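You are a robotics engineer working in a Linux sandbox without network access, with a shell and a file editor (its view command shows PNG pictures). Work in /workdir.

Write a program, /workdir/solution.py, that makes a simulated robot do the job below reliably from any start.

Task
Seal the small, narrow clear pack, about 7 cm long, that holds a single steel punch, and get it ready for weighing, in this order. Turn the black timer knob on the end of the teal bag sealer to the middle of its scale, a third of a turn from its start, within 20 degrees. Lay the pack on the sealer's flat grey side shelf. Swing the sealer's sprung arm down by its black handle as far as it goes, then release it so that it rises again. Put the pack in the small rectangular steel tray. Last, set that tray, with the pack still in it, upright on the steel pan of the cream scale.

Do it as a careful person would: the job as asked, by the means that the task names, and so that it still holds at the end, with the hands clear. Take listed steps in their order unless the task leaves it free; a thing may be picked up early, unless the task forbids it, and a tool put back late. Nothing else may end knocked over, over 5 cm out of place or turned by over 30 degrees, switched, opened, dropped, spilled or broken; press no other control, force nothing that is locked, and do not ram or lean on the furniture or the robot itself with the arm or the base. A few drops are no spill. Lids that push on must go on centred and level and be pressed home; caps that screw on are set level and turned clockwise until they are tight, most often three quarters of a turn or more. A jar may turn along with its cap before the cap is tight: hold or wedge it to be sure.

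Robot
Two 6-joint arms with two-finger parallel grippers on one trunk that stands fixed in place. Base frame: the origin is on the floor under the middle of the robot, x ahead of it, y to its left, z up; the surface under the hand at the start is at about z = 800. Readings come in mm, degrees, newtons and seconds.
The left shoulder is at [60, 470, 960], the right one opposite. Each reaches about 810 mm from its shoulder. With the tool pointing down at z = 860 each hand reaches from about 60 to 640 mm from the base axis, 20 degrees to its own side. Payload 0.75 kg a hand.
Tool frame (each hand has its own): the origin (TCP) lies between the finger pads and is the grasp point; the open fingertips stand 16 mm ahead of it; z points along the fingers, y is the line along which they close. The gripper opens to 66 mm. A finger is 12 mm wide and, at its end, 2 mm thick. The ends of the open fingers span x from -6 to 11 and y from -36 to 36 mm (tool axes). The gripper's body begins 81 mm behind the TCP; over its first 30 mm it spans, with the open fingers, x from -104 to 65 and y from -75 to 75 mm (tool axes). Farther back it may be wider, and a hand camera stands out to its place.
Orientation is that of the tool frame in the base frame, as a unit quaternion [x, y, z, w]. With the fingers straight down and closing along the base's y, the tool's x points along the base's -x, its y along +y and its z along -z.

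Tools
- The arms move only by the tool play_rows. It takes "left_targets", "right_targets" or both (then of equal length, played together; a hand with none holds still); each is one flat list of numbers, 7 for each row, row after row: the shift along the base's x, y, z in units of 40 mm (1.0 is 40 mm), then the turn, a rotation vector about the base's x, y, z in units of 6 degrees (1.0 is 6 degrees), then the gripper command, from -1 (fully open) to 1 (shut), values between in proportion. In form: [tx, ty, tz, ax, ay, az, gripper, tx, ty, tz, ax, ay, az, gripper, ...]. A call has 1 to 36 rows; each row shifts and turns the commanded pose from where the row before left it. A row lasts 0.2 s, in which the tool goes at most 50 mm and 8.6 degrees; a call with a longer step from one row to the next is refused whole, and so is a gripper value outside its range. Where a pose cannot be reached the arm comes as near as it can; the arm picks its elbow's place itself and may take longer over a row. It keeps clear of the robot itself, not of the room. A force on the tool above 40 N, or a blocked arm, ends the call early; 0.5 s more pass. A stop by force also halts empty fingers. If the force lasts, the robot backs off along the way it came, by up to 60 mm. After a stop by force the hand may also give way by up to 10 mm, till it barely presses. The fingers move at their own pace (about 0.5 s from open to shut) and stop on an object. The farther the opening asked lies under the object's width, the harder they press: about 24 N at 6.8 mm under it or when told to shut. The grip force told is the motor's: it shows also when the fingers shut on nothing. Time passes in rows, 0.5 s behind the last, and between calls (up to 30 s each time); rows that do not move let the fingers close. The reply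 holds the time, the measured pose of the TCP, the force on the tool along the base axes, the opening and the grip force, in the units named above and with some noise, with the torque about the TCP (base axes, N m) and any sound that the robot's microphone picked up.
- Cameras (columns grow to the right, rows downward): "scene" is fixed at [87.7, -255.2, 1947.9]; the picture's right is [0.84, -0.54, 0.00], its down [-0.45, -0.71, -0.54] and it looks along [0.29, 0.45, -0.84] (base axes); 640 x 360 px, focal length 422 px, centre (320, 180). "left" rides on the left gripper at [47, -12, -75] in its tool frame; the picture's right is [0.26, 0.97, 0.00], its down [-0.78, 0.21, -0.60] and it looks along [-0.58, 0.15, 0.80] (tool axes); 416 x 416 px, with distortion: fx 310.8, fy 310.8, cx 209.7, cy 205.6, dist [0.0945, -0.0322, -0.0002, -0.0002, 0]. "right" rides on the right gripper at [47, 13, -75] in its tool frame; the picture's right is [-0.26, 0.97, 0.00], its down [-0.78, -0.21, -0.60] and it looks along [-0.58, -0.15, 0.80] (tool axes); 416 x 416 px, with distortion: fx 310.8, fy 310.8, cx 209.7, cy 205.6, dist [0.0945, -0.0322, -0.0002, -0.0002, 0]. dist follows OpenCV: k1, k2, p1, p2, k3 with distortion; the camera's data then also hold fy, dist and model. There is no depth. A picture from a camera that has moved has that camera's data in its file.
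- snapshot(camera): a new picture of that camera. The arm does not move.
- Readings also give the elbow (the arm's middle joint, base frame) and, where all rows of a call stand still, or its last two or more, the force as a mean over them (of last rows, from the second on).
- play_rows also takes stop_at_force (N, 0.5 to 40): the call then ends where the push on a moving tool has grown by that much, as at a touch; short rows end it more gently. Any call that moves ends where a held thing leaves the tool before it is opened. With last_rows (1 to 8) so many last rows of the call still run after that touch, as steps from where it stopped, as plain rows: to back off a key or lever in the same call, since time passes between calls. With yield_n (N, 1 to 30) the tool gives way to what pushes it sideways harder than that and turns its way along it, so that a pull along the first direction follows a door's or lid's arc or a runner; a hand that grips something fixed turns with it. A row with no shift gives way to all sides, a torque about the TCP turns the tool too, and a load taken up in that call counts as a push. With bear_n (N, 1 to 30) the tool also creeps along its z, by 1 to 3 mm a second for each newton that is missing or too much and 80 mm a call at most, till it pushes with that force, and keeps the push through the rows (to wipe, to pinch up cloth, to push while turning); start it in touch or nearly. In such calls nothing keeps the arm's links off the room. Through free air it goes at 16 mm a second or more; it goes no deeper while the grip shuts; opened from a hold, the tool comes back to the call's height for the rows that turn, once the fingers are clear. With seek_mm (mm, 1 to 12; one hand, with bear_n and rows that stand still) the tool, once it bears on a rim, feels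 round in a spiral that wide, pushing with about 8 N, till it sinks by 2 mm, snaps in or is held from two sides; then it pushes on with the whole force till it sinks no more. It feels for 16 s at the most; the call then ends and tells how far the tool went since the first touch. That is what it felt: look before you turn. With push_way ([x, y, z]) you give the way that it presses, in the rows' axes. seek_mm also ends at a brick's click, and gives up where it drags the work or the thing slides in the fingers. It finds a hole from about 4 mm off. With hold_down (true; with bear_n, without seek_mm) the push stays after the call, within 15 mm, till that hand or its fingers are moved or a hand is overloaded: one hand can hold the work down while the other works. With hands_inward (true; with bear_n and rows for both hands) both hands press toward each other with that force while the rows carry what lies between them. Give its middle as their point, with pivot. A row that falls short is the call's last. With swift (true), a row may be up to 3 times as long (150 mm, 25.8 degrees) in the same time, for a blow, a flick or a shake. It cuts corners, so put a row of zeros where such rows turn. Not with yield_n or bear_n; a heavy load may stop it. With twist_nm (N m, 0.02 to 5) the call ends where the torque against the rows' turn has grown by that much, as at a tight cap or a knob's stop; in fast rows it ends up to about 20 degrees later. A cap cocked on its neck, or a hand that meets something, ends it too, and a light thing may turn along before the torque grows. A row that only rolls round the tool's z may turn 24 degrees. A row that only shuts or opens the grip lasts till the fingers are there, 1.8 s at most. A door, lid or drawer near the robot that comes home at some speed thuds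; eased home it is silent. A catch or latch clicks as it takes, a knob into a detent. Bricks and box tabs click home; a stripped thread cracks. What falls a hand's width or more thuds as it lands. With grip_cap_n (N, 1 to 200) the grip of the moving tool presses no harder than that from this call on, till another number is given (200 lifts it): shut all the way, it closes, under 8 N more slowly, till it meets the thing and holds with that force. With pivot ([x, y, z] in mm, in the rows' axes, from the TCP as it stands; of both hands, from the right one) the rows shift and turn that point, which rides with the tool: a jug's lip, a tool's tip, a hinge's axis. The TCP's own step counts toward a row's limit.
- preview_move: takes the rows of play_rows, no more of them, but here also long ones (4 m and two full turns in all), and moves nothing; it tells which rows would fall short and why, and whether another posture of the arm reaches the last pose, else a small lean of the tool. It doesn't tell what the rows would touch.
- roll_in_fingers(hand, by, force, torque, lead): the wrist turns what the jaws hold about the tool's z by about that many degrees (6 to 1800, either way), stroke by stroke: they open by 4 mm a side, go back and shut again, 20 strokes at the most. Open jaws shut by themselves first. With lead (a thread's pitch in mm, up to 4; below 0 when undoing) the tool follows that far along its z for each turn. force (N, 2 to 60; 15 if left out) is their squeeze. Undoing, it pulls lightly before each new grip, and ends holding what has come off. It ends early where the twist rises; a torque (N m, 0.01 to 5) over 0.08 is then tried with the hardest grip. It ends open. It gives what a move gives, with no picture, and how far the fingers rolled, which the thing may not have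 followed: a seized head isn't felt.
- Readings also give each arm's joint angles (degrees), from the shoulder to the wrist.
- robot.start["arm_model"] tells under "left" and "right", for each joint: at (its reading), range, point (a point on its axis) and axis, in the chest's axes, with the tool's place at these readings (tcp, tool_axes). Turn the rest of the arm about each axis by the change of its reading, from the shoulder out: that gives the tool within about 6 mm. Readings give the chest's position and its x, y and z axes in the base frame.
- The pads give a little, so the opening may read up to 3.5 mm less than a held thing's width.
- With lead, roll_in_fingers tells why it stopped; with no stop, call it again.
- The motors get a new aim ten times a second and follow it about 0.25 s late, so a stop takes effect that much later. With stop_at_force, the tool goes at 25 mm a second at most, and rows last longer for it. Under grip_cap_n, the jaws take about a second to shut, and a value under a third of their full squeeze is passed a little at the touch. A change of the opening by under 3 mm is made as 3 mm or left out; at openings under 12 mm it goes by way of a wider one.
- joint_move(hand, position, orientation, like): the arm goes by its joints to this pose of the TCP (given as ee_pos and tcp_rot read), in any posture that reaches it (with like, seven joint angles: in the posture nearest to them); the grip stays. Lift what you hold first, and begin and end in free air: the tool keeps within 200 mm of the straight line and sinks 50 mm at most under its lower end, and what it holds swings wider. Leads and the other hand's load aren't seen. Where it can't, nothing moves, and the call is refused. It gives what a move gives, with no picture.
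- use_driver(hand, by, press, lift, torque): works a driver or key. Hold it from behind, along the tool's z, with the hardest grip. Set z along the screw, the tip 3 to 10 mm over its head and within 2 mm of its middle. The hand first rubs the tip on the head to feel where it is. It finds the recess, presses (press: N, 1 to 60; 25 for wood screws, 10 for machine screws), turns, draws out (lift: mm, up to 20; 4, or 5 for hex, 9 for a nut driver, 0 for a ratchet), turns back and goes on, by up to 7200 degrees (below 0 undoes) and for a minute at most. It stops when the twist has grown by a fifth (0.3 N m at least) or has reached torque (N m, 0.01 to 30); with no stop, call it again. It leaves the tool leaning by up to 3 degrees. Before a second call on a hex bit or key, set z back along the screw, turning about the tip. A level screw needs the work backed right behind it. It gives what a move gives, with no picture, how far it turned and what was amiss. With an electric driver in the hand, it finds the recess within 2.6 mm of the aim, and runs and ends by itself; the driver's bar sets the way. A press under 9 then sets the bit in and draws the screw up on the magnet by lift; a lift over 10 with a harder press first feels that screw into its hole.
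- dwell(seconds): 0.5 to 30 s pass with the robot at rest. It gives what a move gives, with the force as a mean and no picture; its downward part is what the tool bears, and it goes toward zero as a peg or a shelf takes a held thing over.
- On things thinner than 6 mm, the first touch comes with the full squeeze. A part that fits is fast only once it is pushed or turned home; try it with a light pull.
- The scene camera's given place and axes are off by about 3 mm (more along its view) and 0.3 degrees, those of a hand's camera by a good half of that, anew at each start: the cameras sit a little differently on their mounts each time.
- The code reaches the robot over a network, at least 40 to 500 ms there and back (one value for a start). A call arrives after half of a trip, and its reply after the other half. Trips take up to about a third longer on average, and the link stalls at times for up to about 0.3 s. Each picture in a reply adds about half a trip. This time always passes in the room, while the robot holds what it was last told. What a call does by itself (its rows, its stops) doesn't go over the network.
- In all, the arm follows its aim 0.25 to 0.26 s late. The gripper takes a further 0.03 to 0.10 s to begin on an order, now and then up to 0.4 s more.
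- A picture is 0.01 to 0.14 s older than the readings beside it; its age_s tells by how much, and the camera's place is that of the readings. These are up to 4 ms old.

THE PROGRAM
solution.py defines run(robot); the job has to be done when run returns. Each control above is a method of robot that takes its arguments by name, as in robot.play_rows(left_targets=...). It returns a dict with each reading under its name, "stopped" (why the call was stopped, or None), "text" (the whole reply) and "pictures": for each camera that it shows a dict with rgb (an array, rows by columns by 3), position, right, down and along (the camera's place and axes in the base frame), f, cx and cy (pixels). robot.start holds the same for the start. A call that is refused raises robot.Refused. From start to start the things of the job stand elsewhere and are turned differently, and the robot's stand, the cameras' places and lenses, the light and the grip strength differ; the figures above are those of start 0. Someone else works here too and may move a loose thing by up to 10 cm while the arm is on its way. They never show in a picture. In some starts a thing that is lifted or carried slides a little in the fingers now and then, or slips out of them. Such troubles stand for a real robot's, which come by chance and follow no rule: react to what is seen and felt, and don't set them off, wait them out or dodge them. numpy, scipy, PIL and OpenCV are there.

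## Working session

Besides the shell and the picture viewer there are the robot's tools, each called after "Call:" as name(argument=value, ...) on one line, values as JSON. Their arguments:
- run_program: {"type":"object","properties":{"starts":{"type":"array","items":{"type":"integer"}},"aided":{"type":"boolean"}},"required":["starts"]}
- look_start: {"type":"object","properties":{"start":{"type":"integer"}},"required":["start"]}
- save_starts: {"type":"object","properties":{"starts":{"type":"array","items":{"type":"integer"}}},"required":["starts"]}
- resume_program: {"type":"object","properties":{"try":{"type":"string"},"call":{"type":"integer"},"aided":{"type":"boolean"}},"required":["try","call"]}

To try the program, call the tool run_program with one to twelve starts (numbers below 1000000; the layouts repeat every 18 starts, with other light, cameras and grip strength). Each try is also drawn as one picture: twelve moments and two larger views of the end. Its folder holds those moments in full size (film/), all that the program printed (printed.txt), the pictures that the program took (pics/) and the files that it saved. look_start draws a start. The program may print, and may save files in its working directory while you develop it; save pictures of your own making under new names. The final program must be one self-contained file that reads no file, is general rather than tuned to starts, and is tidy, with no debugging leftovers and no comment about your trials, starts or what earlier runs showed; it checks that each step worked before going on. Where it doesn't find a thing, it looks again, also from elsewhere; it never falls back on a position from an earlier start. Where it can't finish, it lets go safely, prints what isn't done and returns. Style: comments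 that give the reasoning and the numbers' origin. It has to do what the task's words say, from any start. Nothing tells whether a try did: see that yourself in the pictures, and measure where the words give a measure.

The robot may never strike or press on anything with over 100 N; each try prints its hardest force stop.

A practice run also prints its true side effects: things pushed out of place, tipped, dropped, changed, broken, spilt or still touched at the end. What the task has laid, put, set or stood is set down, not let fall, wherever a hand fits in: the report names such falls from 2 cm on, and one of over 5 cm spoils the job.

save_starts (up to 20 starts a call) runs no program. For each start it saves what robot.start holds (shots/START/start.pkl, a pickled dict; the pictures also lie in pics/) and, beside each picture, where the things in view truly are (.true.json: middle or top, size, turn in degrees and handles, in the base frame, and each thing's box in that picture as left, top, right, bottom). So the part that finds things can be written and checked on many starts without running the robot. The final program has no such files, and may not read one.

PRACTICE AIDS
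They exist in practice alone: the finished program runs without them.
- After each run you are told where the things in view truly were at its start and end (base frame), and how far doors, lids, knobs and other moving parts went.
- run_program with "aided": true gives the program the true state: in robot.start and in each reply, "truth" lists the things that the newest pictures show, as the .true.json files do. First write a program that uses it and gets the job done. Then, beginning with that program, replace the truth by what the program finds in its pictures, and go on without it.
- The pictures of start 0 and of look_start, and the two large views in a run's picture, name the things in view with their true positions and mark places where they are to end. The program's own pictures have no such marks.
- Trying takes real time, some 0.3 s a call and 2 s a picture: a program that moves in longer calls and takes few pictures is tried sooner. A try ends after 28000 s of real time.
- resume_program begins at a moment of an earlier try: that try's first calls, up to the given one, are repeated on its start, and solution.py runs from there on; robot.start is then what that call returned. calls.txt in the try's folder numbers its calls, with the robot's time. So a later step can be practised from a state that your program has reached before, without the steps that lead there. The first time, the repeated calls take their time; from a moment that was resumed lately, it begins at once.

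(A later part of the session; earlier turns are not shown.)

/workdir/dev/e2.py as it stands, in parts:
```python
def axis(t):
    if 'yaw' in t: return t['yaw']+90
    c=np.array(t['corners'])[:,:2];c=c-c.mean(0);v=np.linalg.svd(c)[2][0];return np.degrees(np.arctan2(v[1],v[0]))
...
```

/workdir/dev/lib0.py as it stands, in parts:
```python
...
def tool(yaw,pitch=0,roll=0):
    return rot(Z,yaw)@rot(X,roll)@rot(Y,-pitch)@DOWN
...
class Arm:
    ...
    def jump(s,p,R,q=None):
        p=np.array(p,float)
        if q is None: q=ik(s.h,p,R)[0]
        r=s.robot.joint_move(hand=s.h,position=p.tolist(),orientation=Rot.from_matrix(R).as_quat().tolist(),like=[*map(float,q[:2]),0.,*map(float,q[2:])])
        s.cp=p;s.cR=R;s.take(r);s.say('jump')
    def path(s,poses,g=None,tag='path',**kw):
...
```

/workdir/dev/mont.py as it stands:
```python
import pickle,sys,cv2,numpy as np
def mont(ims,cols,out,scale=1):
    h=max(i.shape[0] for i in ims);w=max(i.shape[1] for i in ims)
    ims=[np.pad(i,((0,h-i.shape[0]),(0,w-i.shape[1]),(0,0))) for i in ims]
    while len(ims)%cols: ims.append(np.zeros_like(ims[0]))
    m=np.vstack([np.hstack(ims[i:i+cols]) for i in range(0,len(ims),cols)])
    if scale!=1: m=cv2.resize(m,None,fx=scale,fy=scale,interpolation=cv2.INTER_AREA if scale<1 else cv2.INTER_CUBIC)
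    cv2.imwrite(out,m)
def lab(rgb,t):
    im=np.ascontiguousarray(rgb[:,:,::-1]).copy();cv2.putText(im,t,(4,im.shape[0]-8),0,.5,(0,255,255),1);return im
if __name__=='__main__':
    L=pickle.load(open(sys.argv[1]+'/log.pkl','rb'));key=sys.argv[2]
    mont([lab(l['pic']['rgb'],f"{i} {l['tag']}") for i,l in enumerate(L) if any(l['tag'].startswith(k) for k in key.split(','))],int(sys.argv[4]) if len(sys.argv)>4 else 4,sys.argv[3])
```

Call:
run_program(starts=[2], aided=true)

```text
start 2: the program ran to its end; ended at 214 s after 151 calls; force stops 0; side effects: none; picture: runs/007_start2/film.png
truly, at the start (base frame, mm): sealing time dial middle [371.0, 200.0, 833.0], turned to 0.0 degrees (shut 0.0, open 240.0); wrapped punch middle [402.0, -23.0, 808.0], turned -119.0 degrees; sealer tray top [560.0, 148.0, 875.0], turned -90.0 degrees; sealer arm middle [559.0, 200.0, 976.0], turned to -0.0 degrees (shut 0.0, open 22.0); parts tray top [342.0, -176.0, 804.0], turned -83.0 degrees; small parts tray middle [342.0, -176.0, 810.0], turned -83.0 degrees; scale pan top [654.0, -99.0, 870.0], turned 90.0 degrees
truly, at the end (base frame, mm): sealing time dial middle [371.0, 200.0, 833.0], turned to 0.0 degrees (shut 0.0, open 240.0); wrapped punch middle [410.0, -24.0, 816.0]; sealer tray top [560.0, 148.0, 875.0], turned -90.0 degrees; sealer arm middle [559.0, 200.0, 976.0], turned to -0.0 degrees (shut 0.0, open 22.0); parts tray top [356.0, -168.0, 804.0], turned -85.0 degrees; small parts tray middle [356.0, -168.0, 810.0], turned -85.0 degrees; scale pan top [654.0, -99.0, 870.0], turned 90.0 degrees; bag sealer middle [580.0, 138.0, 857.0], turned -90.0 degrees
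truly, parts that move: sealing time dial turns from 0 (shut) to 240 (open) degrees: 0 at the start, 0 to 0 on the way, 0 at the end; sealer arm turns from 0 (shut) to 22 (open) degrees: -0 at the start, -0 to 22 on the way, -0 at the end; tare key slides from 0 (shut) to 2 (open) mm: -0 at the start, -0 to -0 on the way, -0 at the end; scale's power key slides from 0 (shut) to 2 (open) mm: -0 at the start, -0 to -0 on the way, -0 at the end
1]  []
0.1
 193.5 l a2             p [ 439.5  203.6 1052.6] err [  4.9   0.4 -13.6] [1.  1.2 0.1] f [ 16.6 -10.8   8.6] t [0.19, 0.37, -0.04] w 0.0 q [35.1  6.4 86.  -0.2 66.8 -0.4]  []
2.0
 195.0 l a4             p [ 434.4  204.1 1043. ] err [  5.    0.9 -12.2] [ 1.  1. -0.] f [18.1 -9.6  8.1] t [0.19, 0.35, -0.04] w 0.0 q [35.5  5.6 88.9 -0.3 64.5  0.1]  []
3.8
 196.2 l a6             p [ 429.   204.2 1031.9] err [  4.4   1.  -12.2] [ 0.9  0.9 -0.1] f [17.  -9.6  7.6] t [0.17, 0.32, -0.04] w 0.0 q [36.   4.8 92.  -0.5 62.   0.6]  []
5.8
 197.5 l a8             p [ 424.1  204.5 1023. ] err [ 3.9  1.3 -9.8] [ 0.9  0.7 -0. ] f [ 16.3 -10.5   7.9] t [0.18, 0.33, 0.0] w 0.0 q [36.4  4.2 94.6 -0.8 59.9  1.1]  []
7.4
 198.8 l a10            p [ 420.9  204.7 1012.9] err [ 4.7  1.5 -8.5] [ 0.8  0.6 -0. ] f [16.4 -8.6  8. ] t [0.21, 0.34, -0.01] w 0.0 q [36.7  3.9 96.9 -1.  57.7  1.5]  []
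9.2
 200.0 l a12            p [ 417.1  204.9 1002.7] err [ 4.6  1.7 -7.1] [ 0.7  0.4 -0.1] f [16.3 -9.3  7.7] t [0.2, 0.34, 0.0] w 0.0 q [37.1  3.7 99.3 -1.2 55.3  2. ]  []
11.0
 201.6 l a14            p [414.1 204.9 992.3] err [ 4.8  1.7 -5.9] [0.5 0.3 0. ] f [ 17.6 -10.6   7.4] t [0.16, 0.37, 0.01] w 0.0 q [ 37.3   3.6 101.5  -1.2  53.1   2.2]  []
12.7
 202.9 l a16            p [411.4 205.1 982.8] err [ 4.9  1.9 -3.6] [0.3 0.  0. ] f [14.8 -9.   8.3] t [0.16, 0.32, 0.01] w 0.0 q [ 37.6   3.5 103.6  -1.6  50.7   2.8]  []
14.3
 204.2 l a18            p [409.3 205.1 973.8] err [ 5.2  1.9 -0.7] [-0.  -0.5  0.2] f [10.8 -3.3  9.3] t [0.02, 0.18, 0.02] w 0.0 q [ 37.7   3.4 105.7  -1.7  48.1   3.2]  []
15.8
 205.5 l a20            p [408.  205.3 967.5] err [5.8 2.1 4.9] [-0.3 -0.7  0.3] f [ 8.7 -2.3 12.4] t [0.13, 0.33, 0.01] w 0.0 q [ 37.9   3.4 107.   -1.8  46.3   3.6]  []
16.9
 207.0 l a22            p [406.4 205.3 958.9] err [5.8 2.1 8.4] [-0.7 -1.   0.3] f [ 8.1 -1.7 12.1] t [0.16, 0.33, 0.0] w 0.0 q [ 38.    3.6 108.7  -1.9  44.1   3.8]  []
18.3
 208.4 l a24            p [404.8 205.3 946.7] err [5.3 2.1 8.2] [-0.4 -1.   0.3] f [ 6.1 -0.3 13.9] t [0.2, 0.36, 0.05] w 0.0 q [ 38.2   4.4 110.2  -2.1  42.    4.2]  []
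20.3
 209.9 l a26            p [404.3 204.9 936.4] err [ 5.5  1.7 10. ] [-0.6 -1.   0.3] f [ 3.1  1.8 21.2] t [0.33, 0.49, 0.06] w 0.0 q [ 38.3   5.1 111.4  -2.3  39.9   4.5]  ['heard: thud']
22.0
 213.8 l path           p [ 450.8  204.  1091.4] err [-1.6  0.8 -6.4] [ 0.7  0.6 -0. ] f [-15.7   8.9 -11.3] t [-0.19, -0.38, 0.02] w 0.0 q [34.1  9.7 73.7  0.4 77.5 -1.6]  []
```

```bash
cd /workdir; d=$(ls -d runs/*_start2 | tail -1); echo $d; grep -vE " (line|jump|settle) " $d/printed.txt | sed -E 's/ t \[[^]]*\]//; s/ q \[[^]]*\]//; s/: the force on the tool changed.*//' | cut -c1-230; python3 dev/mont.py $d pack pics/a.png 4
```

```text
runs/007_start2
PACK 20 200 14
{'name': 'wrapped punch', 'centre': [402.0, -23.0, 808.0], 'size': [31.0, 74.0, 24.0], 'yaw': -119.0, 'tilt': 47, 'foot_top_z': [785.0, 830.0]}
  11.1 r touch          p [399.7 -26.6 818.1] err [0. 0. 0.] [0. 0. 0.] f [ -9.9 -15.1  -0.8] w 66.1 stopped in row 6 (right hand)
  13.2 r grip           p [399.2 -26.8 822.2] err [-0.5 -0.2  0.1] [-0.3  0.2 -0.3] f [ -9.3 -15.7  -0.5] w 13.3  []
4.3 chest axes: [[1.0, 0.0, 0.0], [0.0, 1.0, 0.0], [0.0, 0.0, 1.0]]
{'name': 'wrapped punch', 'centre': [400.0, -26.0, 865.0], 'corners': [[435.0, -35.0, 859.0], [375.0, 3.0, 862.0], [362.0, -22.0, 869.0], [428.0, -52.0, 866.0]], 'top_z': 888.0}
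{'name': 'wrapped punch', 'centre': [399.0, -25.0, 868.0], 'corners': [[434.0, -35.0, 862.0], [375.0, 5.0, 865.0], [362.0, -21.0, 872.0], [427.0, -52.0, 869.0]], 'top_z': 891.0}
  25.5 r touch          p [400.2 -24.2 820.2] err [0. 0. 0.] [0. 0. 0.] f [-4.7 -9.1 -0.7] w 13.1 stopped in row 7 (right hand)
  27.1 r grip           p [400.  -24.5 820.6] err [-0.2 -0.3  0.4] [0. 0. 0.] f [ -7.2 -13.3  -1.7] w 66.1  []
{'name': 'wrapped punch', 'centre': [401.0, -22.0, 816.0], 'corners': [[436.0, -33.0, 809.0], [377.0, 9.0, 813.0], [364.0, -16.0, 820.0], [427.0, -50.0, 817.0]], 'top_z': 839.0}
PACK 20 4 0
{'name': 'wrapped punch', 'centre': [401.0, -22.0, 816.0], 'corners': [[436.0, -33.0, 809.0], [377.0, 9.0, 813.0], [364.0, -16.0, 820.0], [428.0, -50.0, 817.0]], 'top_z': 839.0}
  34.8 r touch          p [401.3 -18.  818.8] err [0. 0. 0.] [0. 0. 0.] f [ 4.5 11.2  1.2] w 66.1 stopped in row 8 (right hand)
  40.2 r grip           p [400.2 -20.  822.1] err [-1.1 -2.  -0.7] [-0.7  0.6 -0.4] f [-1.7 -3.   0.1] w 14.0  []
3.6 chest axes: [[1.0, 0.0, 0.0], [0.0, 1.0, 0.0], [0.0, 0.0, 1.0]]
{'name': 'wrapped punch', 'centre': [404.0, -21.0, 866.0], 'corners': [[438.0, -33.0, 859.0], [382.0, 11.0, 863.0], [366.0, -14.0, 869.0], [429.0, -50.0, 866.0]], 'top_z': 889.0}
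{'name': 'wrapped punch', 'centre': [404.0, -21.0, 869.0], 'corners': [[439.0, -32.0, 863.0], [382.0, 11.0, 866.0], [367.0, -13.0, 872.0], [430.0, -49.0, 874.0]], 'top_z': 892.0}
  52.5 r touch          p [403.1 -18.3 820.9] err [0. 0. 0.] [0. 0. 0.] f [ -7.6 -12.9  -0.6] w 14.0 stopped in row 7 (right hand)
  54.1 r grip           p [403.  -18.4 821.3] err [-0.1 -0.1  0.4] [-0.1  0.  -0. ] f [ -8.8 -15.2  -0.6] w 65.7  []
{'name': 'wrapped punch', 'centre': [406.0, -16.0, 816.0], 'corners': [[441.0, -29.0, 809.0], [383.0, 16.0, 812.0], [369.0, -9.0, 820.0], [432.0, -45.0, 817.0]], 'top_z': 839.0}
PACK 20 10 0
{'name': 'wrapped punch', 'centre': [406.0, -16.0, 816.0], 'corners': [[441.0, -29.0, 809.0], [383.0, 16.0, 812.0], [369.0, -9.0, 820.0], [431.0, -45.0, 817.0]], 'top_z': 839.0}
  61.7 r touch          p [406.8 -12.3 818.6] err [0. 0. 0.] [0. 0. 0.] f [4.1 8.2 2.4] w 66.1 stopped in row 8 (right hand)
  67.4 r grip           p [406.1 -13.2 819.1] err [-0.7 -0.9 -3.5] [-0.2  0.4 -0.2] f [-1.5 -4.8 -0.1] w 5.6  []
10.7 chest axes: [[1.0, 0.0, 0.0], [0.0, 1.0, 0.0], [0.0, 0.0, 1.0]]
{'name': 'wrapped punch', 'centre': [410.0, -12.0, 869.0], 'corners': [[445.0, -23.0, 866.0], [389.0, 18.0, 867.0], [373.0, -6.0, 871.0], [435.0, -41.0, 874.0]], 'top_z': 893.0}
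{'name': 'wrapped punch', 'centre': [411.0, -12.0, 873.0], 'corners': [[445.0, -21.0, 869.0], [390.0, 19.0, 870.0], [374.0, -6.0, 874.0], [436.0, -40.0, 877.0]], 'top_z': 896.0}
  79.7 r touch          p [407.9 -10.8 819.2] err [0. 0. 0.] [0. 0. 0.] f [ 8.5 13.8 -0.3] w 4.9 stopped in row 7 (right hand)
  81.5 r grip           p [407.9 -10.3 820.3] err [0.  0.5 1.1] [0.1 0.1 0. ] f [-3.8 -8.4  0.3] w 65.9  []
{'name': 'wrapped punch', 'centre': [410.0, -14.0, 818.0], 'corners': [[443.0, -31.0, 811.0], [392.0, 21.0, 819.0], [373.0, -2.0, 817.0], [429.0, -48.0, 818.0]], 'top_z': 840.0}
PACK 20 200 0
{'name': 'wrapped punch', 'centre': [410.0, -14.0, 818.0], 'corners': [[443.0, -31.0, 808.0], [392.0, 21.0, 819.0], [373.0, -2.0, 816.0], [429.0, -48.0, 818.0]], 'top_z': 840.0}
  94.8 r touch          p [409.8 -15.9 827.6] err [0. 0. 0.] [0. 0. 0.] f [-2.  -1.7 -2.6] w 65.9 stopped in row 6 (right hand)
  96.9 r grip           p [408.8 -16.7 833.5] err [-1.  -0.8  1.9] [-0.3  0.5  0.2] f [10.  10.2  0.1] w 2.0  []
29.0 chest axes: [[1.0, 0.0, 0.0], [0.0, 1.0, 0.0], [0.0, 0.0, 1.0]]
{'name': 'wrapped punch', 'centre': [409.0, -14.0, 872.0], 'corners': [[441.0, -31.0, 863.0], [395.0, 20.0, 875.0], [374.0, 0.0, 871.0], [425.0, -48.0, 872.0]], 'top_z': 894.0}
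{'name': 'wrapped punch', 'centre': [408.0, -14.0, 872.0], 'corners': [[437.0, -32.0, 865.0], [396.0, 22.0, 873.0], [374.0, 3.0, 875.0], [423.0, -48.0, 872.0]], 'top_z': 894.0}
 109.0 r touch          p [409.5 -16.2 838.4] err [0. 0. 0.] [0. 0. 0.] f [-16.6 -16.8  -1.3] w 1.8 stopped in row 7 (right hand)
 110.7 r grip           p [408.8 -16.8 838.2] err [-0.7 -0.6 -0.2] [-0.2  0.1 -0. ] f [-13.7 -14.5  -2. ] w 66.1  []
{'name': 'wrapped punch', 'centre': [402.0, -23.0, 818.0], 'corners': [[439.0, -30.0, 811.0], [376.0, 6.0, 819.0], [363.0, -21.0, 816.0], [430.0, -50.0, 819.0]], 'top_z': 841.0}
PACK 35 200 0
{'name': 'wrapped punch', 'centre': [402.0, -23.0, 818.0], 'corners': [[439.0, -30.0, 811.0], [376.0, 5.0, 819.0], [363.0, -21.0, 816.0], [430.0, -50.0, 819.0]], 'top_z': 841.0}
 123.7 r touch          p [402.  -22.1 818.1] err [0. 0. 0.] [0. 0. 0.] f [ -7.5 -16.8   0.2] w 66.1 stopped in row 8 (right hand)
 125.9 r grip           p [401.5 -23.7 820.5] err [-0.5 -1.6 -1.6] [-0.7  0.3 -0.2] f [0.4 1.3 0.1] w 2.0  []
28.8 chest axes: [[1.0, 0.0, 0.0], [0.0, 1.0, 0.0], [0.0, 0.0, 1.0]]
{'name': 'wrapped punch', 'centre': [403.0, -22.0, 868.0], 'corners': [[438.0, -25.0, 862.0], [378.0, 5.0, 868.0], [367.0, -21.0, 870.0], [432.0, -46.0, 869.0]], 'top_z': 891.0}
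{'name': 'wrapped punch', 'centre': [403.0, -21.0, 871.0], 'corners': [[437.0, -24.0, 867.0], [378.0, 5.0, 871.0], [366.0, -20.0, 873.0], [431.0, -45.0, 873.0]], 'top_z': 895.0}
 137.1 r touch          p [401.5 -21.6 841.2] err [0. 0. 0.] [0. 0. 0.] f [ 2.9  5.4 -1.9] w 2.0 stopped in row 3 (right hand)
 138.8 r grip           p [401.5 -21.8 841.2] err [ 0.  -0.2  0. ] [-0.1  0.  -0. ] f [ -5.8 -10.6   0.2] w 65.5  []
{'name': 'wrapped punch', 'centre': [410.0, -24.0, 816.0], 'corners': [[443.0, -40.0, 815.0], [390.0, 9.0, 808.0], [374.0, -11.0, 809.0], [430.0, -56.0, 810.0]], 'top_z': 837.0}
 141.4 r grip           p [402.7 -22.2 910.1] err [  0.7  -0.1 -12. ] [-2.3  0.5  0.2] f [ 0.3  0.4 -6.9] w 65.5  []
{'name': 'small parts tray', 'centre': [342.0, -176.0, 810.0], 'size': [125.0, 75.0, 20.0], 'yaw': -83.0, 'tilt': 0, 'foot_top_z': [800.0, 820.0]}
 151.7 r touch          p [ 307.  -177.6  822.6] err [0. 0. 0.] [0. 0. 0.] f [-3.5 -0.7 -1.3] w 29.9 stopped in row 8 (right hand)
 153.8 r grip           p [ 305.8 -178.7  823.4] err [-1.2 -1.1 -3.2] [-0.4  0.5  0.1] f [3.6 2.7 0.3] w 2.5  []
{'name': 'small parts tray', 'centre': [338.0, -178.0, 869.0], 'size': [125.0, 75.0, 20.0], 'yaw': -83.0, 'tilt': 3, 'foot_top_z': [856.0, 881.0]}
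 160.4 r touch          p [ 309.6 -174.3  823.6] err [0. 0. 0.] [0. 0. 0.] f [-0.8  1.6 -1.7] w 2.3 stopped in row 7 (right hand)
 161.5 r grip           p [ 309.2 -174.6  823.5] err [-0.4 -0.3 -0.1] [-0.1  0.1  0.1] f [ 0.7  1.6 -2.1] w 30.4  []
{'name': 'small parts tray', 'centre': [344.0, -171.0, 810.0], 'size': [125.0, 75.0, 20.0], 'yaw': -83.0, 'tilt': 0, 'foot_top_z': [800.0, 820.0]}
{'name': 'small parts tray', 'centre': [344.0, -171.0, 810.0], 'size': [125.0, 75.0, 20.0], 'yaw': -83.0, 'tilt': 0, 'foot_top_z': [800.0, 820.0]}
 169.6 r touch          p [ 310.5 -173.   824.1] err [0. 0. 0.] [0. 0. 0.] f [-1.1  2.1 -1.5] w 30.6 stopped in row 6 (right hand)
 171.8 r grip           p [ 309.4 -174.2  825.4] err [-1.1 -1.2 -2.7] [-0.5  0.3  0.5] f [ 5.5  4.1 -0.2] w 2.7  []
{'name': 'small parts tray', 'centre': [341.0, -174.0, 868.0], 'size': [125.0, 75.0, 20.0], 'yaw': -84.0, 'tilt': 5, 'foot_top_z': [854.0, 882.0]}
 178.3 r touch          p [ 313.5 -170.9  824.3] err [0. 0. 0.] [0. 0. 0.] f [-1.7  1.8 -2. ] w 2.5 stopped in row 7 (right hand)
 179.4 r grip           p [ 312.3 -171.   824.4] err [-1.2 -0.1  0.1] [-0.3  0.5 -0.2] f [ 7.7  2.7 -1.6] w 30.2  []
{'name': 'small parts tray', 'centre': [356.0, -168.0, 810.0], 'size': [125.0, 75.0, 20.0], 'yaw': -85.0, 'tilt': 0, 'foot_top_z': [800.0, 820.0]}
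 186.5 l grip           p [ 462.2  204.3 1126.3] err [-0.4  1.1 -6.3] [0.7 1.1 0.2] f [-8.   4.3 -3.9] w 0.0  []
 190.7 l a-2            p [ 449.6  202.3 1069.5] err [  3.5  -0.9 -18. ] [ 1.4  2.  -0.3] f [ 18.4 -11.4   8. ] w 0.0  []
-0.0
 192.0 l a0             p [ 444.8  203.9 1063.3] err [  4.6   0.7 -13.6] [ 1.   1.4 -0.2] f [ 17.9 -11.2   8.7] w 0.0  []
0.1
 193.5 l a2             p [ 439.5  203.6 1052.6] err [  4.9   0.4 -13.6] [1.  1.2 0.1] f [ 16.6 -10.8   8.6] w 0.0  []
2.0
 195.0 l a4             p [ 434.4  204.1 1043. ] err [  5.    0.9 -12.2] [ 1.  1. -0.] f [18.1 -9.6  8.1] w 0.0  []
3.8
 196.2 l a6             p [ 429.   204.2 1031.9] err [  4.4   1.  -12.2] [ 0.9  0.9 -0.1] f [17.  -9.6  7.6] w 0.0  []
5.8
 197.5 l a8             p [ 424.1  204.5 1023. ] err [ 3.9  1.3 -9.8] [ 0.9  0.7 -0. ] f [ 16.3 -10.5   7.9] w 0.0  []
7.4
 198.8 l a10            p [ 420.9  204.7 1012.9] err [ 4.7  1.5 -8.5] [ 0.8  0.6 -0. ] f [16.4 -8.6  8. ] w 0.0  []
9.2
 200.0 l a12            p [ 417.1  204.9 1002.7] err [ 4.6  1.7 -7.1] [ 0.7  0.4 -0.1] f [16.3 -9.3  7.7] w 0.0  []
11.0
 201.6 l a14            p [414.1 204.9 992.3] err [ 4.8  1.7 -5.9] [0.5 0.3 0. ] f [ 17.6 -10.6   7.4] w 0.0  []
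12.7
 202.9 l a16            p [411.4 205.1 982.8] err [ 4.9  1.9 -3.6] [0.3 0.  0. ] f [14.8 -9.   8.3] w 0.0  []
14.3
 204.2 l a18            p [409.3 205.1 973.8] err [ 5.2  1.9 -0.7] [-0.  -0.5  0.2] f [10.8 -3.3  9.3] w 0.0  []
15.8
 205.5 l a20            p [408.  205.3 967.5] err [5.8 2.1 4.9] [-0.3 -0.7  0.3] f [ 8.7 -2.3 12.4] w 0.0  []
16.9
 207.0 l a22            p [406.4 205.3 958.9] err [5.8 2.1 8.4] [-0.7 -1.   0.3] f [ 8.1 -1.7 12.1] w 0.0  []
18.3
 208.4 l a24            p [404.8 205.3 946.7] err [5.3 2.1 8.2] [-0.4 -1.   0.3] f [ 6.1 -0.3 13.9] w 0.0  []
20.3
 209.9 l a26            p [404.3 204.9 936.4] err [ 5.5  1.7 10. ] [-0.6 -1.   0.3] f [ 3.1  1.8 21.2] w 0.0  ['heard: thud']
22.0
 213.8 l path           p [ 450.8  204.  1091.4] err [-1.6  0.8 -6.4] [ 0.7  0.6 -0. ] f [-15.7   8.9 -11.3] w 0.0  []
```

View /workdir/pics/a.png

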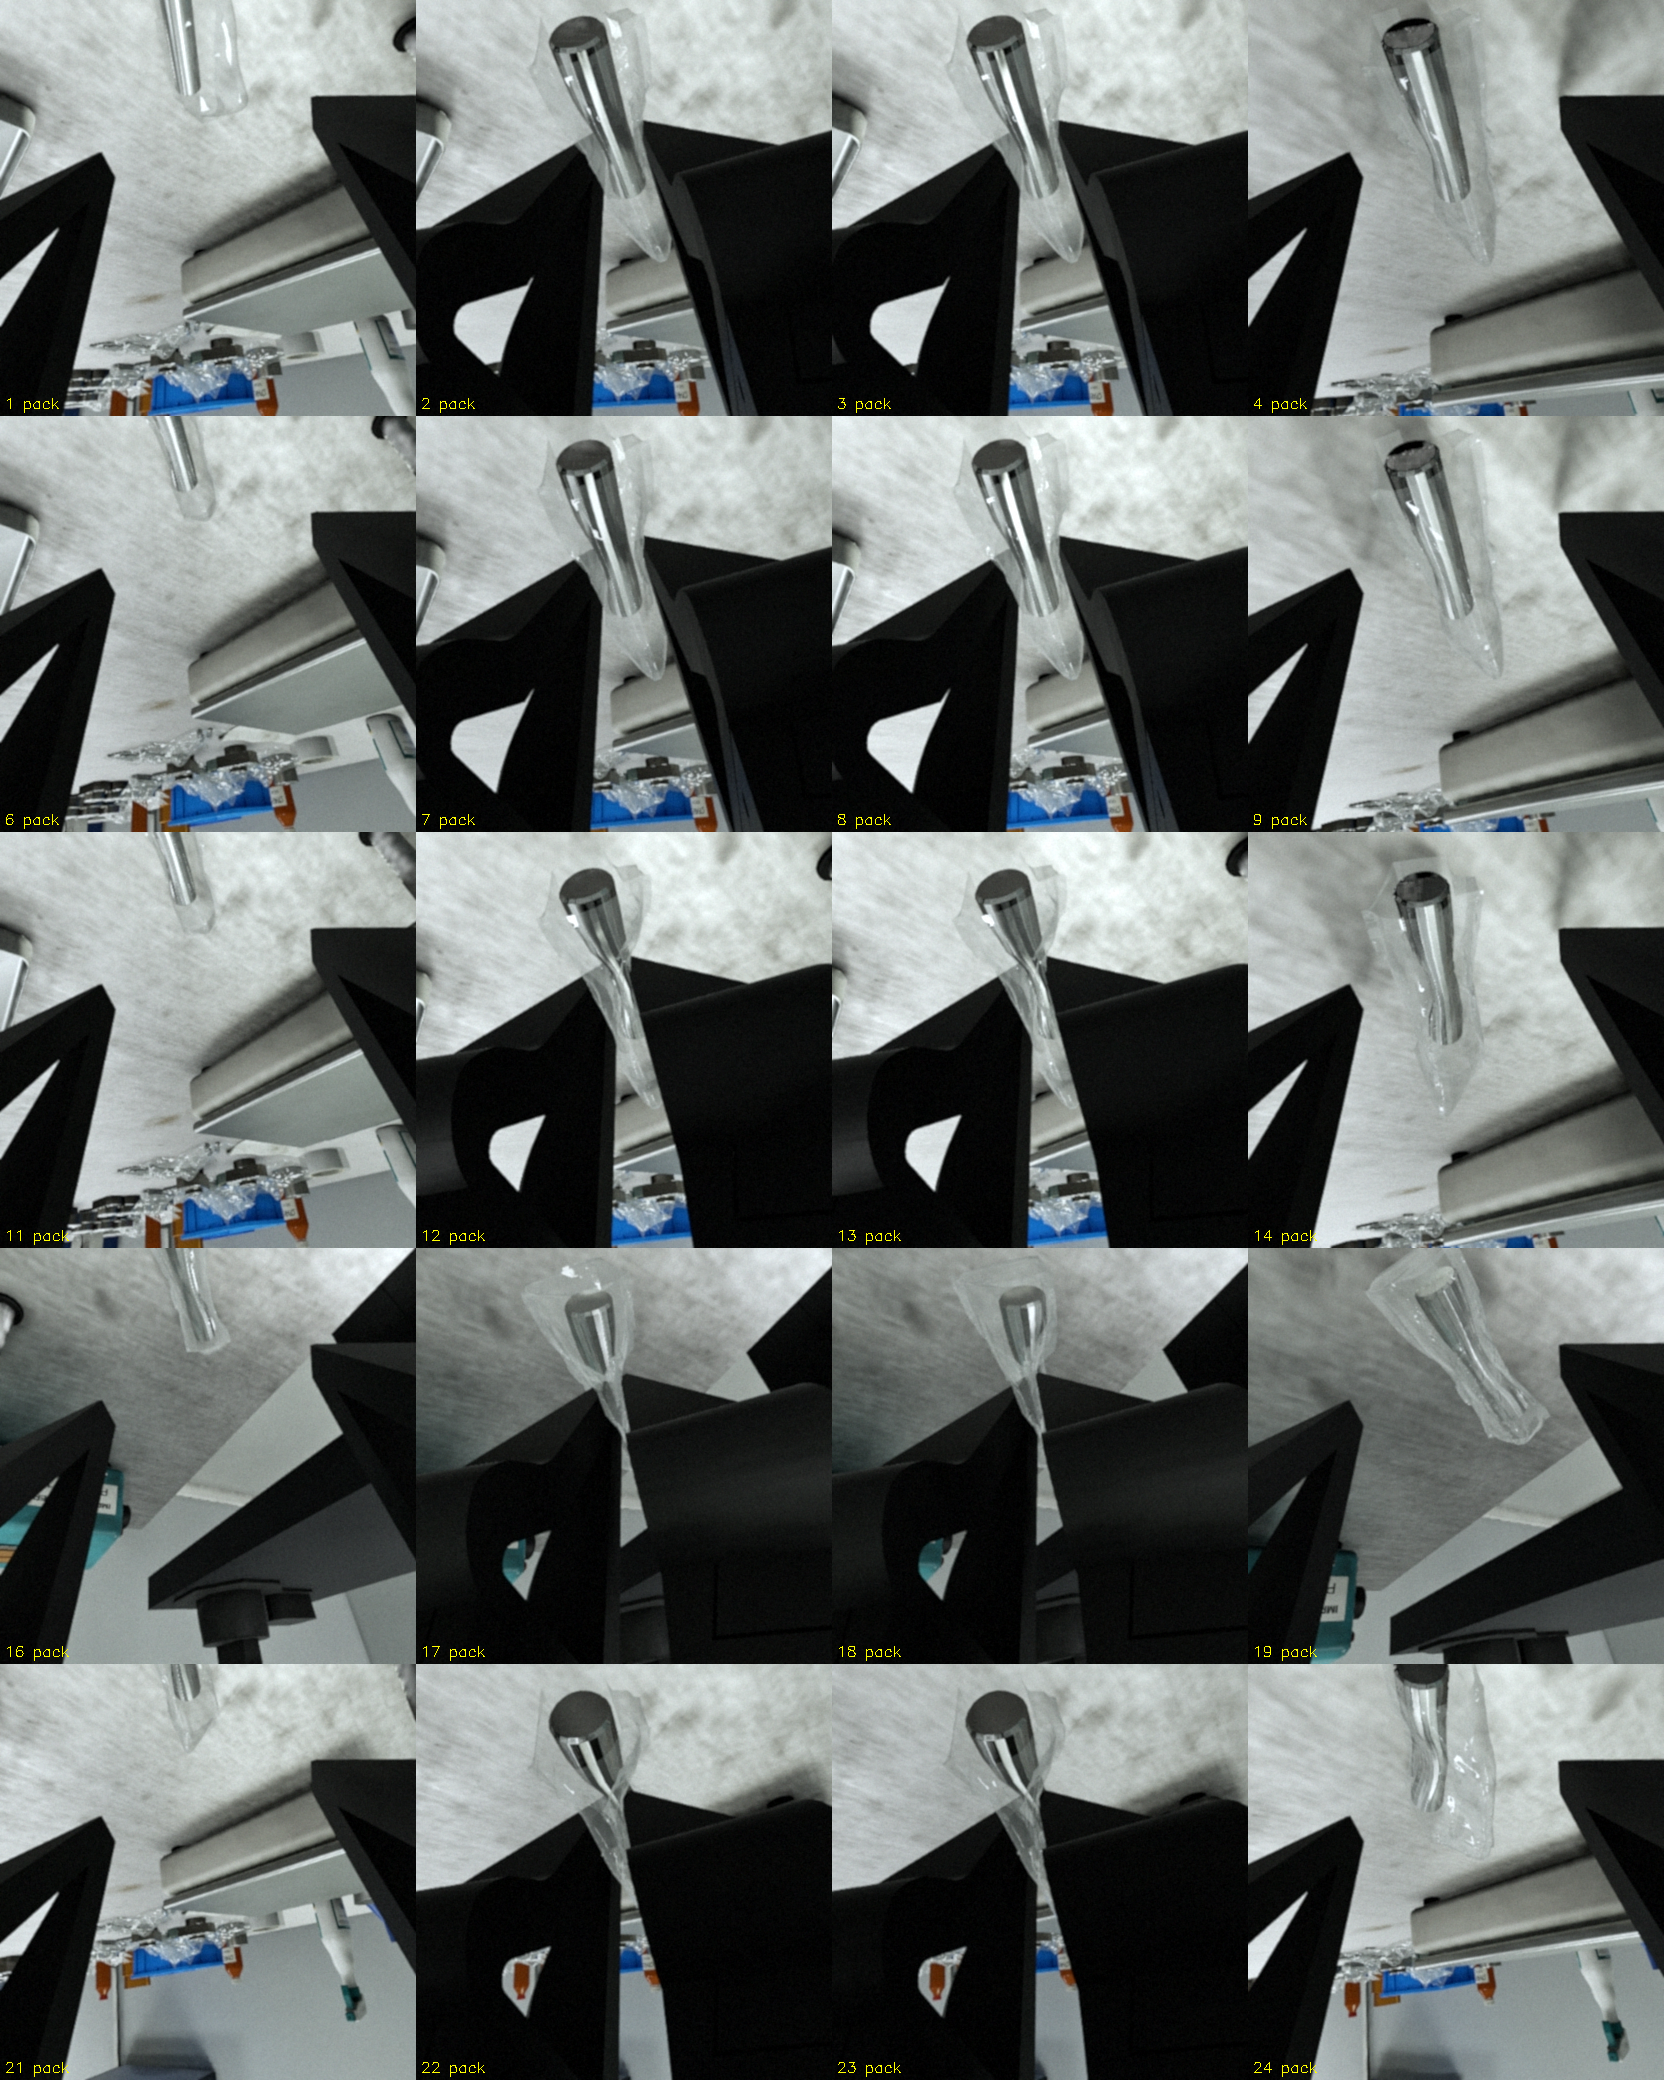

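```bash
cd /workdir; mkdir -p src; cat > src/a_head.py <<'E'
"""Seal a pack that holds a steel punch and get it ready for weighing.

The steps: set the sealer's timer, lay the pack on the sealer's shelf, swing the
sealer's arm down and let it rise, put the pack in the tray, set the tray on the scale.

The scene camera gives a rough map (good to about a centimetre). A hand reads its own
tilt up to 6 degrees wrong, so each thing is found again with that hand's camera from
close by, where the tilt matters little, and heights are found by touch. Most of the work
lies near the end of both arms' reach, so hand and lean are chosen by a search over
grips, with a model of the arms and of the things on the bench.

Units are mm, degrees and newtons; places are in the base frame unless said otherwise.
"""
import itertools

import cv2
import numpy as np
from scipy import ndimage
from scipy.spatial.transform import Rotation

X, Y, Z = np.eye(3)
HANDS = ("left", "right")


class Trouble(Exception):
    """A step cannot be done as things stand."""


# ---------------------------------------------------------------------------- geometry

def turn(axis, degrees):
    """Rotation matrix (or a stack of them) about an axis."""
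    return Rotation.from_rotvec(np.multiply.outer(np.radians(degrees), axis)).as_matrix()


def turn_vector(matrix):
    """Rotation vector of a matrix, in degrees."""
    return np.degrees(Rotation.from_matrix(matrix).as_rotvec())


def bearing(vector):
    return np.degrees(np.arctan2(vector[1], vector[0]))


def wrap(degrees, period=360.0):
    return (degrees + period / 2) % period - period / 2


def grid(*axes):
    return np.array(list(itertools.product(*axes)), float)


class Frame:
    """A rigid pose: an origin and a matrix whose columns are the axes."""

    def __init__(self, origin, axes=np.eye(3)):
        self.origin = np.array(origin, float)
        self.axes = np.array(axes, float)

    @classmethod
    def flat(cls, origin, yaw):
        return cls(origin, turn(Z, yaw))

    @property
    def yaw(self):
        return bearing(self.axes[:, 0])

    def __call__(self, points):
        """From this frame's coordinates to the outer ones."""
        return np.asarray(points, float) @ self.axes.T + self.origin

    def local(self, points):
        return (np.asarray(points, float) - self.origin) @ self.axes

    def __mul__(self, inner):
        return Frame(self(inner.origin), self.axes @ inner.axes)

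    def __add__(self, shift):
        return Frame(self.origin + shift, self.axes)

    def turned(self, matrix, centre):
        return Frame(centre + matrix @ (self.origin - centre), matrix @ self.axes)

    def towards(self, other, share):
        spin = turn_vector(other.axes @ self.axes.T)
        return Frame(self.origin + share * (other.origin - self.origin), turn(spin, share) @ self.axes)


class Box:
    """A box given by two opposite corners in a frame."""

    def __init__(self, frame, low, high):
        self.frame, self.low, self.high = frame, np.array(low, float), np.array(high, float)

    def corners(self, margin=0.0):
        return self.frame(grid(*zip(self.low - margin, self.high + margin)))

    def distance(self, points):
        """Signed distance of points from the box's skin."""
        local = self.frame.local(points)
        out = np.maximum(self.low - local, local - self.high)
        return np.linalg.norm(np.maximum(out, 0), axis=-1) + np.minimum(out.max(axis=-1), 0)


def tool_axes(yaw, pitch=0.0, roll=0.0):
    """Fingers down, then leant forward by pitch, sideways by roll, and turned to face yaw."""
    return turn(Z, yaw) @ turn(X, roll) @ turn(Y, -pitch) @ np.diag([-1.0, 1.0, -1.0])


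# ------------------------------------------------------------------- the things' shapes
# Sizes were measured in rectified camera pictures. Each thing's frame stands on its support.

BENCH_Z = 800.0

# The sealer's frame lies under the middle of its knob, with x along the body.
KNOB = np.array([0.0, 0.0, 33.0])
KNOB_RADIUS, KNOB_FACE_X, PANEL_X = 10.5, -7.0, 8.0
LABEL_HALF_WIDTH, LABEL_LOW, LABEL_HIGH = 35.5, 10.7, 67.2
HINGE = np.array([379.0, 0.0, 97.0])
HANDLE_TOP = np.array([68.0, 0.0, 248.0])  # the middle of the handle's upper face, arm raised
LEVER_SWING = 22.0
SHELF_Z = 75.0

# The scale's frame lies under the middle of its pan, with x towards its keys.
PAN_HALF = np.array([94.0, 105.0])
PAN_Z = 70.0

# The tray's and the pack's frames lie under their middles, with x along their length.
TRAY_HALF = np.array([62.5, 37.5])
TRAY_RIM, TRAY_FLOOR, TRAY_CORNER = 20.0, 4.0, 9.0
PUNCH_LENGTH, PUNCH_HEIGHT = 58.0, 8.0


def sealer_parts(sealer, swing=0.0):
    """The sealer as named boxes, from the lowest up, with its arm swung down by so much."""
    lever = sealer * Frame(HINGE, turn(Y, LEVER_SWING - swing))
    return {
        "knob": Box(sealer, [-8, -11, 22], [8, 11, 44]),
        "body": Box(sealer, [9, -41, 4], [409, 41, 71]),
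        "near leg": Box(sealer, [103, -163, 0], [119, -147, 72]),
        "far leg": Box(sealer, [259, -163, 0], [275, -147, 72]),
        "shelf": Box(sealer, [99, -164, 72], [279, -18, SHELF_Z]),
        "jaw": Box(sealer, [59, -17, 71], [319, 17, 76]),
        "hinge": Box(sealer, [359, -25, 71], [407, 25, 115]),
        "lever": Box(lever, [-305, -18, -15], [15, 18, 12]),
        "handle": Box(lever, [-385, -26, -4], [-303, 26, 24]),
    }


def scale_box(scale):
    return Box(scale, [-96, -106, 0], [152, 106, PAN_Z])


def tray_box(tray):
    return Box(tray, [*-TRAY_HALF, 0], [*TRAY_HALF, TRAY_RIM])


def pack_box(pack):
    # The film stands up to 39 mm high once the fingers have rolled the pack on its edge.
    return Box(pack, [-38, -20, 0], [38, 20, 39])
E
cat > src/c_view.py <<'E'


# ---------------------------------------------------------------------------- pictures

class View:
    """A picture with its camera. For a hand's camera, tool is that hand's pose as read."""

    def __init__(self, picture, tool=None):
        self.rgb = np.asarray(picture["rgb"], np.float32)
        self.eye = Frame(picture["position"], np.array([picture[k] for k in ("right", "down", "along")]).T)
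        self.focal = picture["f"]
        self.centre = np.array([picture["cx"], picture["cy"]])
        self.radial = picture["dist"][:2] if "dist" in picture else (0.0, 0.0)
        self.tool = tool
        self.free = np.ones(self.rgb.shape[:2], np.float32)  # 0 where the robot hides the room
        # Logarithms make contrasts independent of exposure; the offset keeps grain in the dark small.
        self.grey = np.log(self.rgb.mean(axis=2) + 25)

    def project(self, points):
        local = self.eye.local(points)
        plane = local[..., :2] / np.maximum(local[..., 2:], 1.0)
        r2 = np.minimum((plane ** 2).sum(axis=-1, keepdims=True), 1.2)  # the lens model ends at the corners
        return self.centre + self.focal * plane * (1 + self.radial[0] * r2 + self.radial[1] * r2 ** 2)

    def paint(self, canvas, points, value):
        """Fill the outline of a convex body, to a sixteenth of a pixel."""
        outline = cv2.convexHull(np.round(16 * self.project(points).clip(-2000, 2000)).astype(np.int32))
        cv2.fillConvexPoly(canvas, outline, value, cv2.LINE_AA, 4)

    def hide(self, points):
        self.paint(self.free, points, 0.0)

    @staticmethod
    def sample(image, pixels):
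        """The image's values at pixels (any shape ending in 2), zero outside it."""
        return ndimage.map_coordinates(image, np.moveaxis(pixels[..., ::-1], -1, 0), order=1)

    def sees(self, points):
        return self.sample(self.free, self.project(points)) > 0.99

    def teal(self):
        """1 on the sealer's paint, whose red is under half its green and blue; 0 on grey and on blue."""
        red, green, blue = np.moveaxis(self.rgb, 2, 0)
        chroma = (np.minimum(green, blue) - red - 0.5 * np.abs(green - blue)) / (green + 25)
        return np.clip((chroma - 0.08) / 0.14, 0, 1)


def finger_outline(side, opening, margin):
    """Corners of one finger in the tool frame: a wedge 12 mm wide at its tip and 60 mm at its root."""
    sections = ((16, 6, 2), (-40, 26, 23), (-55, 30, 24))  # z, half width, thickness
    return np.array([(sx * (half + margin), side * (opening / 2 + y), z + margin)
                     for z, half, thick in sections for sx in (-1, 1) for y in (-margin, thick + margin)])


class Edges:
    """Points on a thing's edges in its own frame, each with the edge's direction and its contrast.

    Contrast is +1 where the picture gets brighter to the right of that direction, -1 where it
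    gets darker, and 0 where it may do either.
    """

    def __init__(self):
        self.points, self.ways, self.contrast = np.zeros((0, 3)), np.zeros((0, 3)), np.zeros(0)

    def add(self, corners, contrast=0, spacing=3.0, keep=lambda points, ways: slice(None)):
        corners = np.asarray(corners, float)
        run = np.r_[0, np.cumsum(np.linalg.norm(np.diff(corners, axis=0), axis=1))]
        marks = np.linspace(0, run[-1], int(run[-1] / spacing) + 2)
        ends = np.stack([np.interp(marks, run, c) for c in corners.T], axis=1)
        points, ways = (ends[1:] + ends[:-1]) / 2, np.diff(ends, axis=0)
        ways /= np.linalg.norm(ways, axis=1, keepdims=True)
        kept = keep(points, ways)
        self.points = np.vstack([self.points, points[kept]])
        self.ways = np.vstack([self.ways, ways[kept]])
        self.contrast = np.r_[self.contrast, np.full(len(points[kept]), contrast)]
        return self

    def in_view(self, view, pose):
        """Pixels of the points and unit normals to the right of the edges."""
        pixels = view.project(pose(self.points))
        along = view.project(pose(self.points + self.ways)) - pixels
        along /= np.linalg.norm(along, axis=1, keepdims=True) + 1e-9
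        return pixels, np.stack([-along[:, 1], along[:, 0]], axis=1)


class Sighting:
    """A thing's pose as one picture shows it.

    The hand's true orientation differs from the read one by a turn about the fingertips, so in the
    read frame the whole room seems turned about them by tilt. Pose is the thing with that turn
    taken out: where the readings will put the fingertips once they are at the thing.
    """

    def __init__(self, view, pose, tilt=np.zeros(3)):
        self.view, self.pose, self.tilt, self.support = view, pose, tilt, 0.0

    def seeming(self):
        if self.view.tool is None:
            return self.pose
        return self.pose.turned(turn(self.tilt, 1), self.view.tool.origin)

    def changed(self, step):
        """Moved by step: a shift, a turn about the upright, and more tilt."""
        pose = Frame.flat(self.pose.origin + step[:3], self.pose.yaw + step[3])
        return Sighting(self.view, pose, self.tilt + step[4:])


def edge_strength(view, image, pixels, normals, contrast, offsets):
    """How well an edge shows at each offset along each normal; NaN where it cannot be seen."""
    spots = pixels[:, None] + normals[:, None] * offsets[None, :, None]
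    ahead, behind = spots + normals[:, None], spots - normals[:, None]
    rise = view.sample(image, ahead) - view.sample(image, behind)
    strength = np.where(contrast[:, None] == 0, np.abs(rise), rise * contrast[:, None])
    seen = np.minimum(view.sample(view.free, ahead), view.sample(view.free, behind)) > 0.99
    return np.where(seen, strength, np.nan)


def fit_edges(start, edges, image, doubt, reaches, faint):
    """Pull a sighting onto the edges in the image, looking ever less far (reaches, in pixels).

    Doubt is the spread of each of the seven numbers of Sighting.changed before the fit, and faint
    the least contrast that counts as an edge. The result's support is the share of the visible
    points that lie on an edge.
    """
    view, step = start.view, np.zeros(7)
    for reach in reaches:
        pixels, normals = edges.in_view(view, start.changed(step).seeming())
        offsets = np.arange(-reach, reach + 0.1, 0.5)
        strength = edge_strength(view, image, pixels, normals, edges.contrast, offsets)
        seen = ~np.isnan(strength[:, len(offsets) // 2])
        strength = np.nan_to_num(strength)
        best = (strength * (1 - 0.5 * (offsets / reach) ** 2)).argmax(axis=1)
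        miss, found = offsets[best], strength[np.arange(len(best)), best]
        slopes = np.stack([((view.project(start.changed(step + d).seeming()(edges.points)) - pixels)
                            * normals).sum(axis=1) / 0.1 for d in 0.1 * np.eye(7)], axis=1)
        change = np.zeros(7)
        for _ in range(6):  # least squares that let go of the points which disagree
            rest = miss - slopes @ change
            weight = seen * np.clip(found / faint - 0.5, 0, 1) / (1 + (rest / (0.25 * reach + 0.3)) ** 2) ** 2
            weight = weight / 4  # neighbouring points err alike
            change = np.linalg.solve(slopes.T * weight @ slopes + np.diag(doubt ** -2.0),
                                     slopes.T * weight @ miss - step / doubt ** 2)
        step = step + change
    result = start.changed(step)
    on_edge = seen & (found > faint) & (np.abs(miss - slopes @ change) < 1.6)
    result.support = on_edge.sum() / max(seen.sum(), 0.4 * len(seen))
    return result


def ring(radius, degrees):
    return radius * np.stack([np.cos(np.radians(degrees)), np.sin(np.radians(degrees))], axis=-1)


def on_dial(x, radius, degrees):
    """Points round the knob's axis in the sealer's frame, clockwise from straight up."""
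    up, right = np.moveaxis(ring(np.asarray(radius, float)[..., None], degrees), -1, 0)
    return np.stack([np.full_like(up, x), -right, KNOB[2] + up], axis=-1)


def find_dial(view, sealer):
    """Fit the white label and the black knob on the sealer's end. Returns a sighting and the pointer's angle."""
    # Teal, shadow and the knob are all poor in red. Closing wipes the print off the label.
    red = cv2.GaussianBlur(np.log(view.rgb[..., 0] + 15), (0, 0), 1.0)
    red = cv2.morphologyEx(red, cv2.MORPH_CLOSE, np.ones((3, 3), np.uint8))
    half = LABEL_HALF_WIDTH
    edges = Edges().add([(PANEL_X, y, z) for y, z in ((half, LABEL_LOW), (half, LABEL_HIGH), (-half, LABEL_HIGH),
                                                      (-half, LABEL_LOW), (half, LABEL_LOW))], +1, 2.0)
    eye = sealer.local(view.eye.origin)

    def faces_eye(points, _):
        return ((points - KNOB) * (eye - points))[:, 1:].sum(axis=1) > 0

    circle = np.arange(0, 361, 10)
    edges.add(on_dial(KNOB_FACE_X, KNOB_RADIUS, circle), -1, 2.0, lambda p, w: ~faces_eye(p, w))
    edges.add(on_dial(PANEL_X, KNOB_RADIUS, circle), -1, 2.0, faces_eye)

    # First slide the whole outline over the picture, then let it turn and tilt.
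    pixels, normals = edges.in_view(view, sealer)
    shifts = grid(*[np.arange(-72, 73, 3)] * 2)
    spots = pixels + shifts[:, None]
    rise = (view.sample(red, spots + 4 * normals) - view.sample(red, spots - 4 * normals)) * edges.contrast
    seen = np.minimum(view.sample(view.free, spots + 4 * normals), view.sample(view.free, spots - 4 * normals)) > 0.99
    shift = shifts[(rise.clip(-0.3, 0.6) * seen).sum(axis=1).argmax()]
    depth = view.eye.local(sealer(KNOB))[2]
    start = Sighting(view, sealer + view.eye.axes[:, :2] @ shift * depth / view.focal)
    seen = fit_edges(start, edges, red, np.array([15, 15, 15, 0.01, 4, 4, 4]), (14, 10, 7, 5, 3, 2), 0.08)

    # The pointer is the one white line on the knob's face.
    angles = np.arange(-180, 180, 2.0)
    face = on_dial(KNOB_FACE_X, np.linspace(4, 8.5, 8)[:, None], angles[None])
    light = view.sample(view.grey, view.project(seen.seeming()(face))).mean(axis=0)
    light -= np.median(light)
    if light.max() < 0.2:
        return seen, None
    return seen, bearing(np.maximum(light - light.max() / 2, 0) @ ring(1.0, angles))
E
cat > dev/util.py <<'E'
import sys,pickle,glob,json,os
sys.path.insert(0,'/workdir/dev')
from mont import mont,lab
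exec(''.join(open(f).read() for f in sorted(glob.glob('/workdir/src/*.py'))))
np.set_printoptions(suppress=True,precision=1,linewidth=200)
def TT(truth,name):
    l=[t for t in truth if t['name']==name];return l[0] if l else None
def logview(l):
    c=l['cam']
    if c=='scene': return View(l['pic'])
    r=l['read'];tool=Frame(r[c+'_ee_pos'],Rotation.from_quat(r[c+'_tcp_rot']).as_matrix())
    v=View(l['pic'],tool)
    for s in(-1,1): v.hide(tool(finger_outline(s,r[c+'_grip_width'],2.5)))
    return v
def draw(v,pts,im=None,col=(0,0,255),s=1):
    if im is None:
        im=np.ascontiguousarray(v.rgb[:,:,::-1]).astype(np.uint8);im[v.free<.5,0]=120
        if s!=1: im=cv2.resize(im,None,fx=s,fy=s,interpolation=cv2.INTER_CUBIC)
    for u in v.project(np.reshape(pts,(-1,3))):
        u=(u+.5)*s-.5
        if 0<=u[0]<im.shape[1]-1 and 0<=u[1]<im.shape[0]-1: im[int(round(u[1])),int(round(u[0]))]=col
    return im
E
cat > dev/t.py <<'E'
from util import *
ims=[]
for run in('004_start0','004_start5'):
  for l in pickle.load(open(f'runs/{run}/log.pkl','rb')):
    if not l['tag'].startswith('knob'): continue
    v=logview(l);k=np.array(TT(l['truth'],'sealing time dial')['centre']);S=Frame.flat(k-KNOB,0)
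    s,a=find_dial(v,S+[5,-8,0])
    print(l['tag'],s.pose.origin-S.origin,s.tilt,round(s.support,2),a,TT(l['truth'],'sealing time dial')['now']-120,l['read']['left_joint angles'])
    h=LABEL_HALF_WIDTH
    e=Edges().add([(PANEL_X, y, z) for y, z in ((h, LABEL_LOW), (h, LABEL_HIGH), (-h, LABEL_HIGH),(-h, LABEL_LOW), (h, LABEL_LOW))],1,1).add(on_dial(KNOB_FACE_X,KNOB_RADIUS,np.arange(0,361,10)),1,1).add(on_dial(PANEL_X,KNOB_RADIUS,np.arange(0,361,10)),1,1)
    ims.append(draw(v,s.seeming()(e.points)))
mont(ims,5,'pics/a.png')
E
python3 dev/t.py
```

```text
knob30_120_0 [ 0.4 -0.2  1.2] [-1.  -1.1  0.4] 0.94 -130.94581514915592 -120.0 [25.0, -30.0, 0.0, 148.0, -20.9, 36.4, 38.7]
knob45_80_0 [-1.3  5.9  0.3] [ 0.3 -1.2  1.4] 0.99 -123.85581607769859 -120.0 [31.8, -22.5, 0.0, 162.5, 90.1, -22.3, -66.3]
knob45_50_0 [-0.   4.1  1.3] [ 0.2 -1.7  1.5] 0.98 -121.40041694967286 -120.0 [27.5, -11.9, 0.0, 160.8, 62.4, -21.6, -40.4]
knob45_50_30 [-3.7 -1.7 -2.8] [-1.7 -0.4 -0.2] 0.97 -118.80138030545798 -120.0 [49.7, 3.4, 0.0, 150.7, -82.9, 50.8, 107.3]
knob45_50_-30 [-1.2 -1.2  0.9] [-1.5 -1.3  0. ] 0.97 -122.70221148220419 -120.0 [-7.8, -6.5, 0.0, 164.9, -49.5, -35.7, 60.2]
knob55_50_0 [-0.8  2.9  2.5] [-0.8 -2.   0.1] 0.98 -118.71518784436442 -120.0 [33.3, -3.6, 0.0, 166.8, 43.0, -41.4, -14.5]
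knob45_30_0 [-0.1  3.8  1.7] [-0.1 -2.   1.1] 0.96 -120.10258124520857 -120.0 [25.3, -5.5, 0.0, 158.7, 50.8, -23.1, -29.8]
knob30_120_0 [-1.6 -7.8 -3.8] [-2.  -0.3 -0.8] 0.92 -132.91077687085098 -120.0 [69.5, -5.2, 0.0, 126.6, -35.8, 53.2, 89.9]
knob45_80_0 [-1.4 -7.1 -2. ] [-1.2  4.5 -0.7] 0.94 -123.98130339522568 -120.0 [76.9, 3.8, 0.0, 135.2, -63.2, 50.3, 123.2]
knob45_50_0 [-5.4 -6.4 -6.2] [-1.1  0.2 -0.4] 0.99 -120.56888323457116 -120.0 [72.4, 8.3, 0.0, 134.6, -69.3, 45.8, 127.3]
knob45_50_30 [-1.9 -5.1 -7.1] [-1.7  0.1 -0.9] 0.99 -118.50554122226032 -120.0 [76.8, 23.2, 0.0, 116.0, -54.8, 70.1, 97.8]
knob45_50_-30 [-8.2 -3.  -7.3] [ 0.   0.9 -0.5] 0.97 -120.86503449436285 -120.0 [65.8, 3.1, 0.0, 148.5, -109.4, 28.9, 174.9]
knob55_50_0 [-5.4 -4.7 -7.4] [-0.7  0.4 -0.6] 0.98 -116.43438903906903 -120.0 [78.3, 13.8, 0.0, 136.7, -80.1, 54.5, 143.6]
knob45_30_0 [-4.4 -6.4 -3.2] [-0.8  5.1 -0. ] 0.79 -123.99779667942188 -120.0 [69.7, 11.3, 0.0, 133.8, -72.7, 43.7, 129.6]
```

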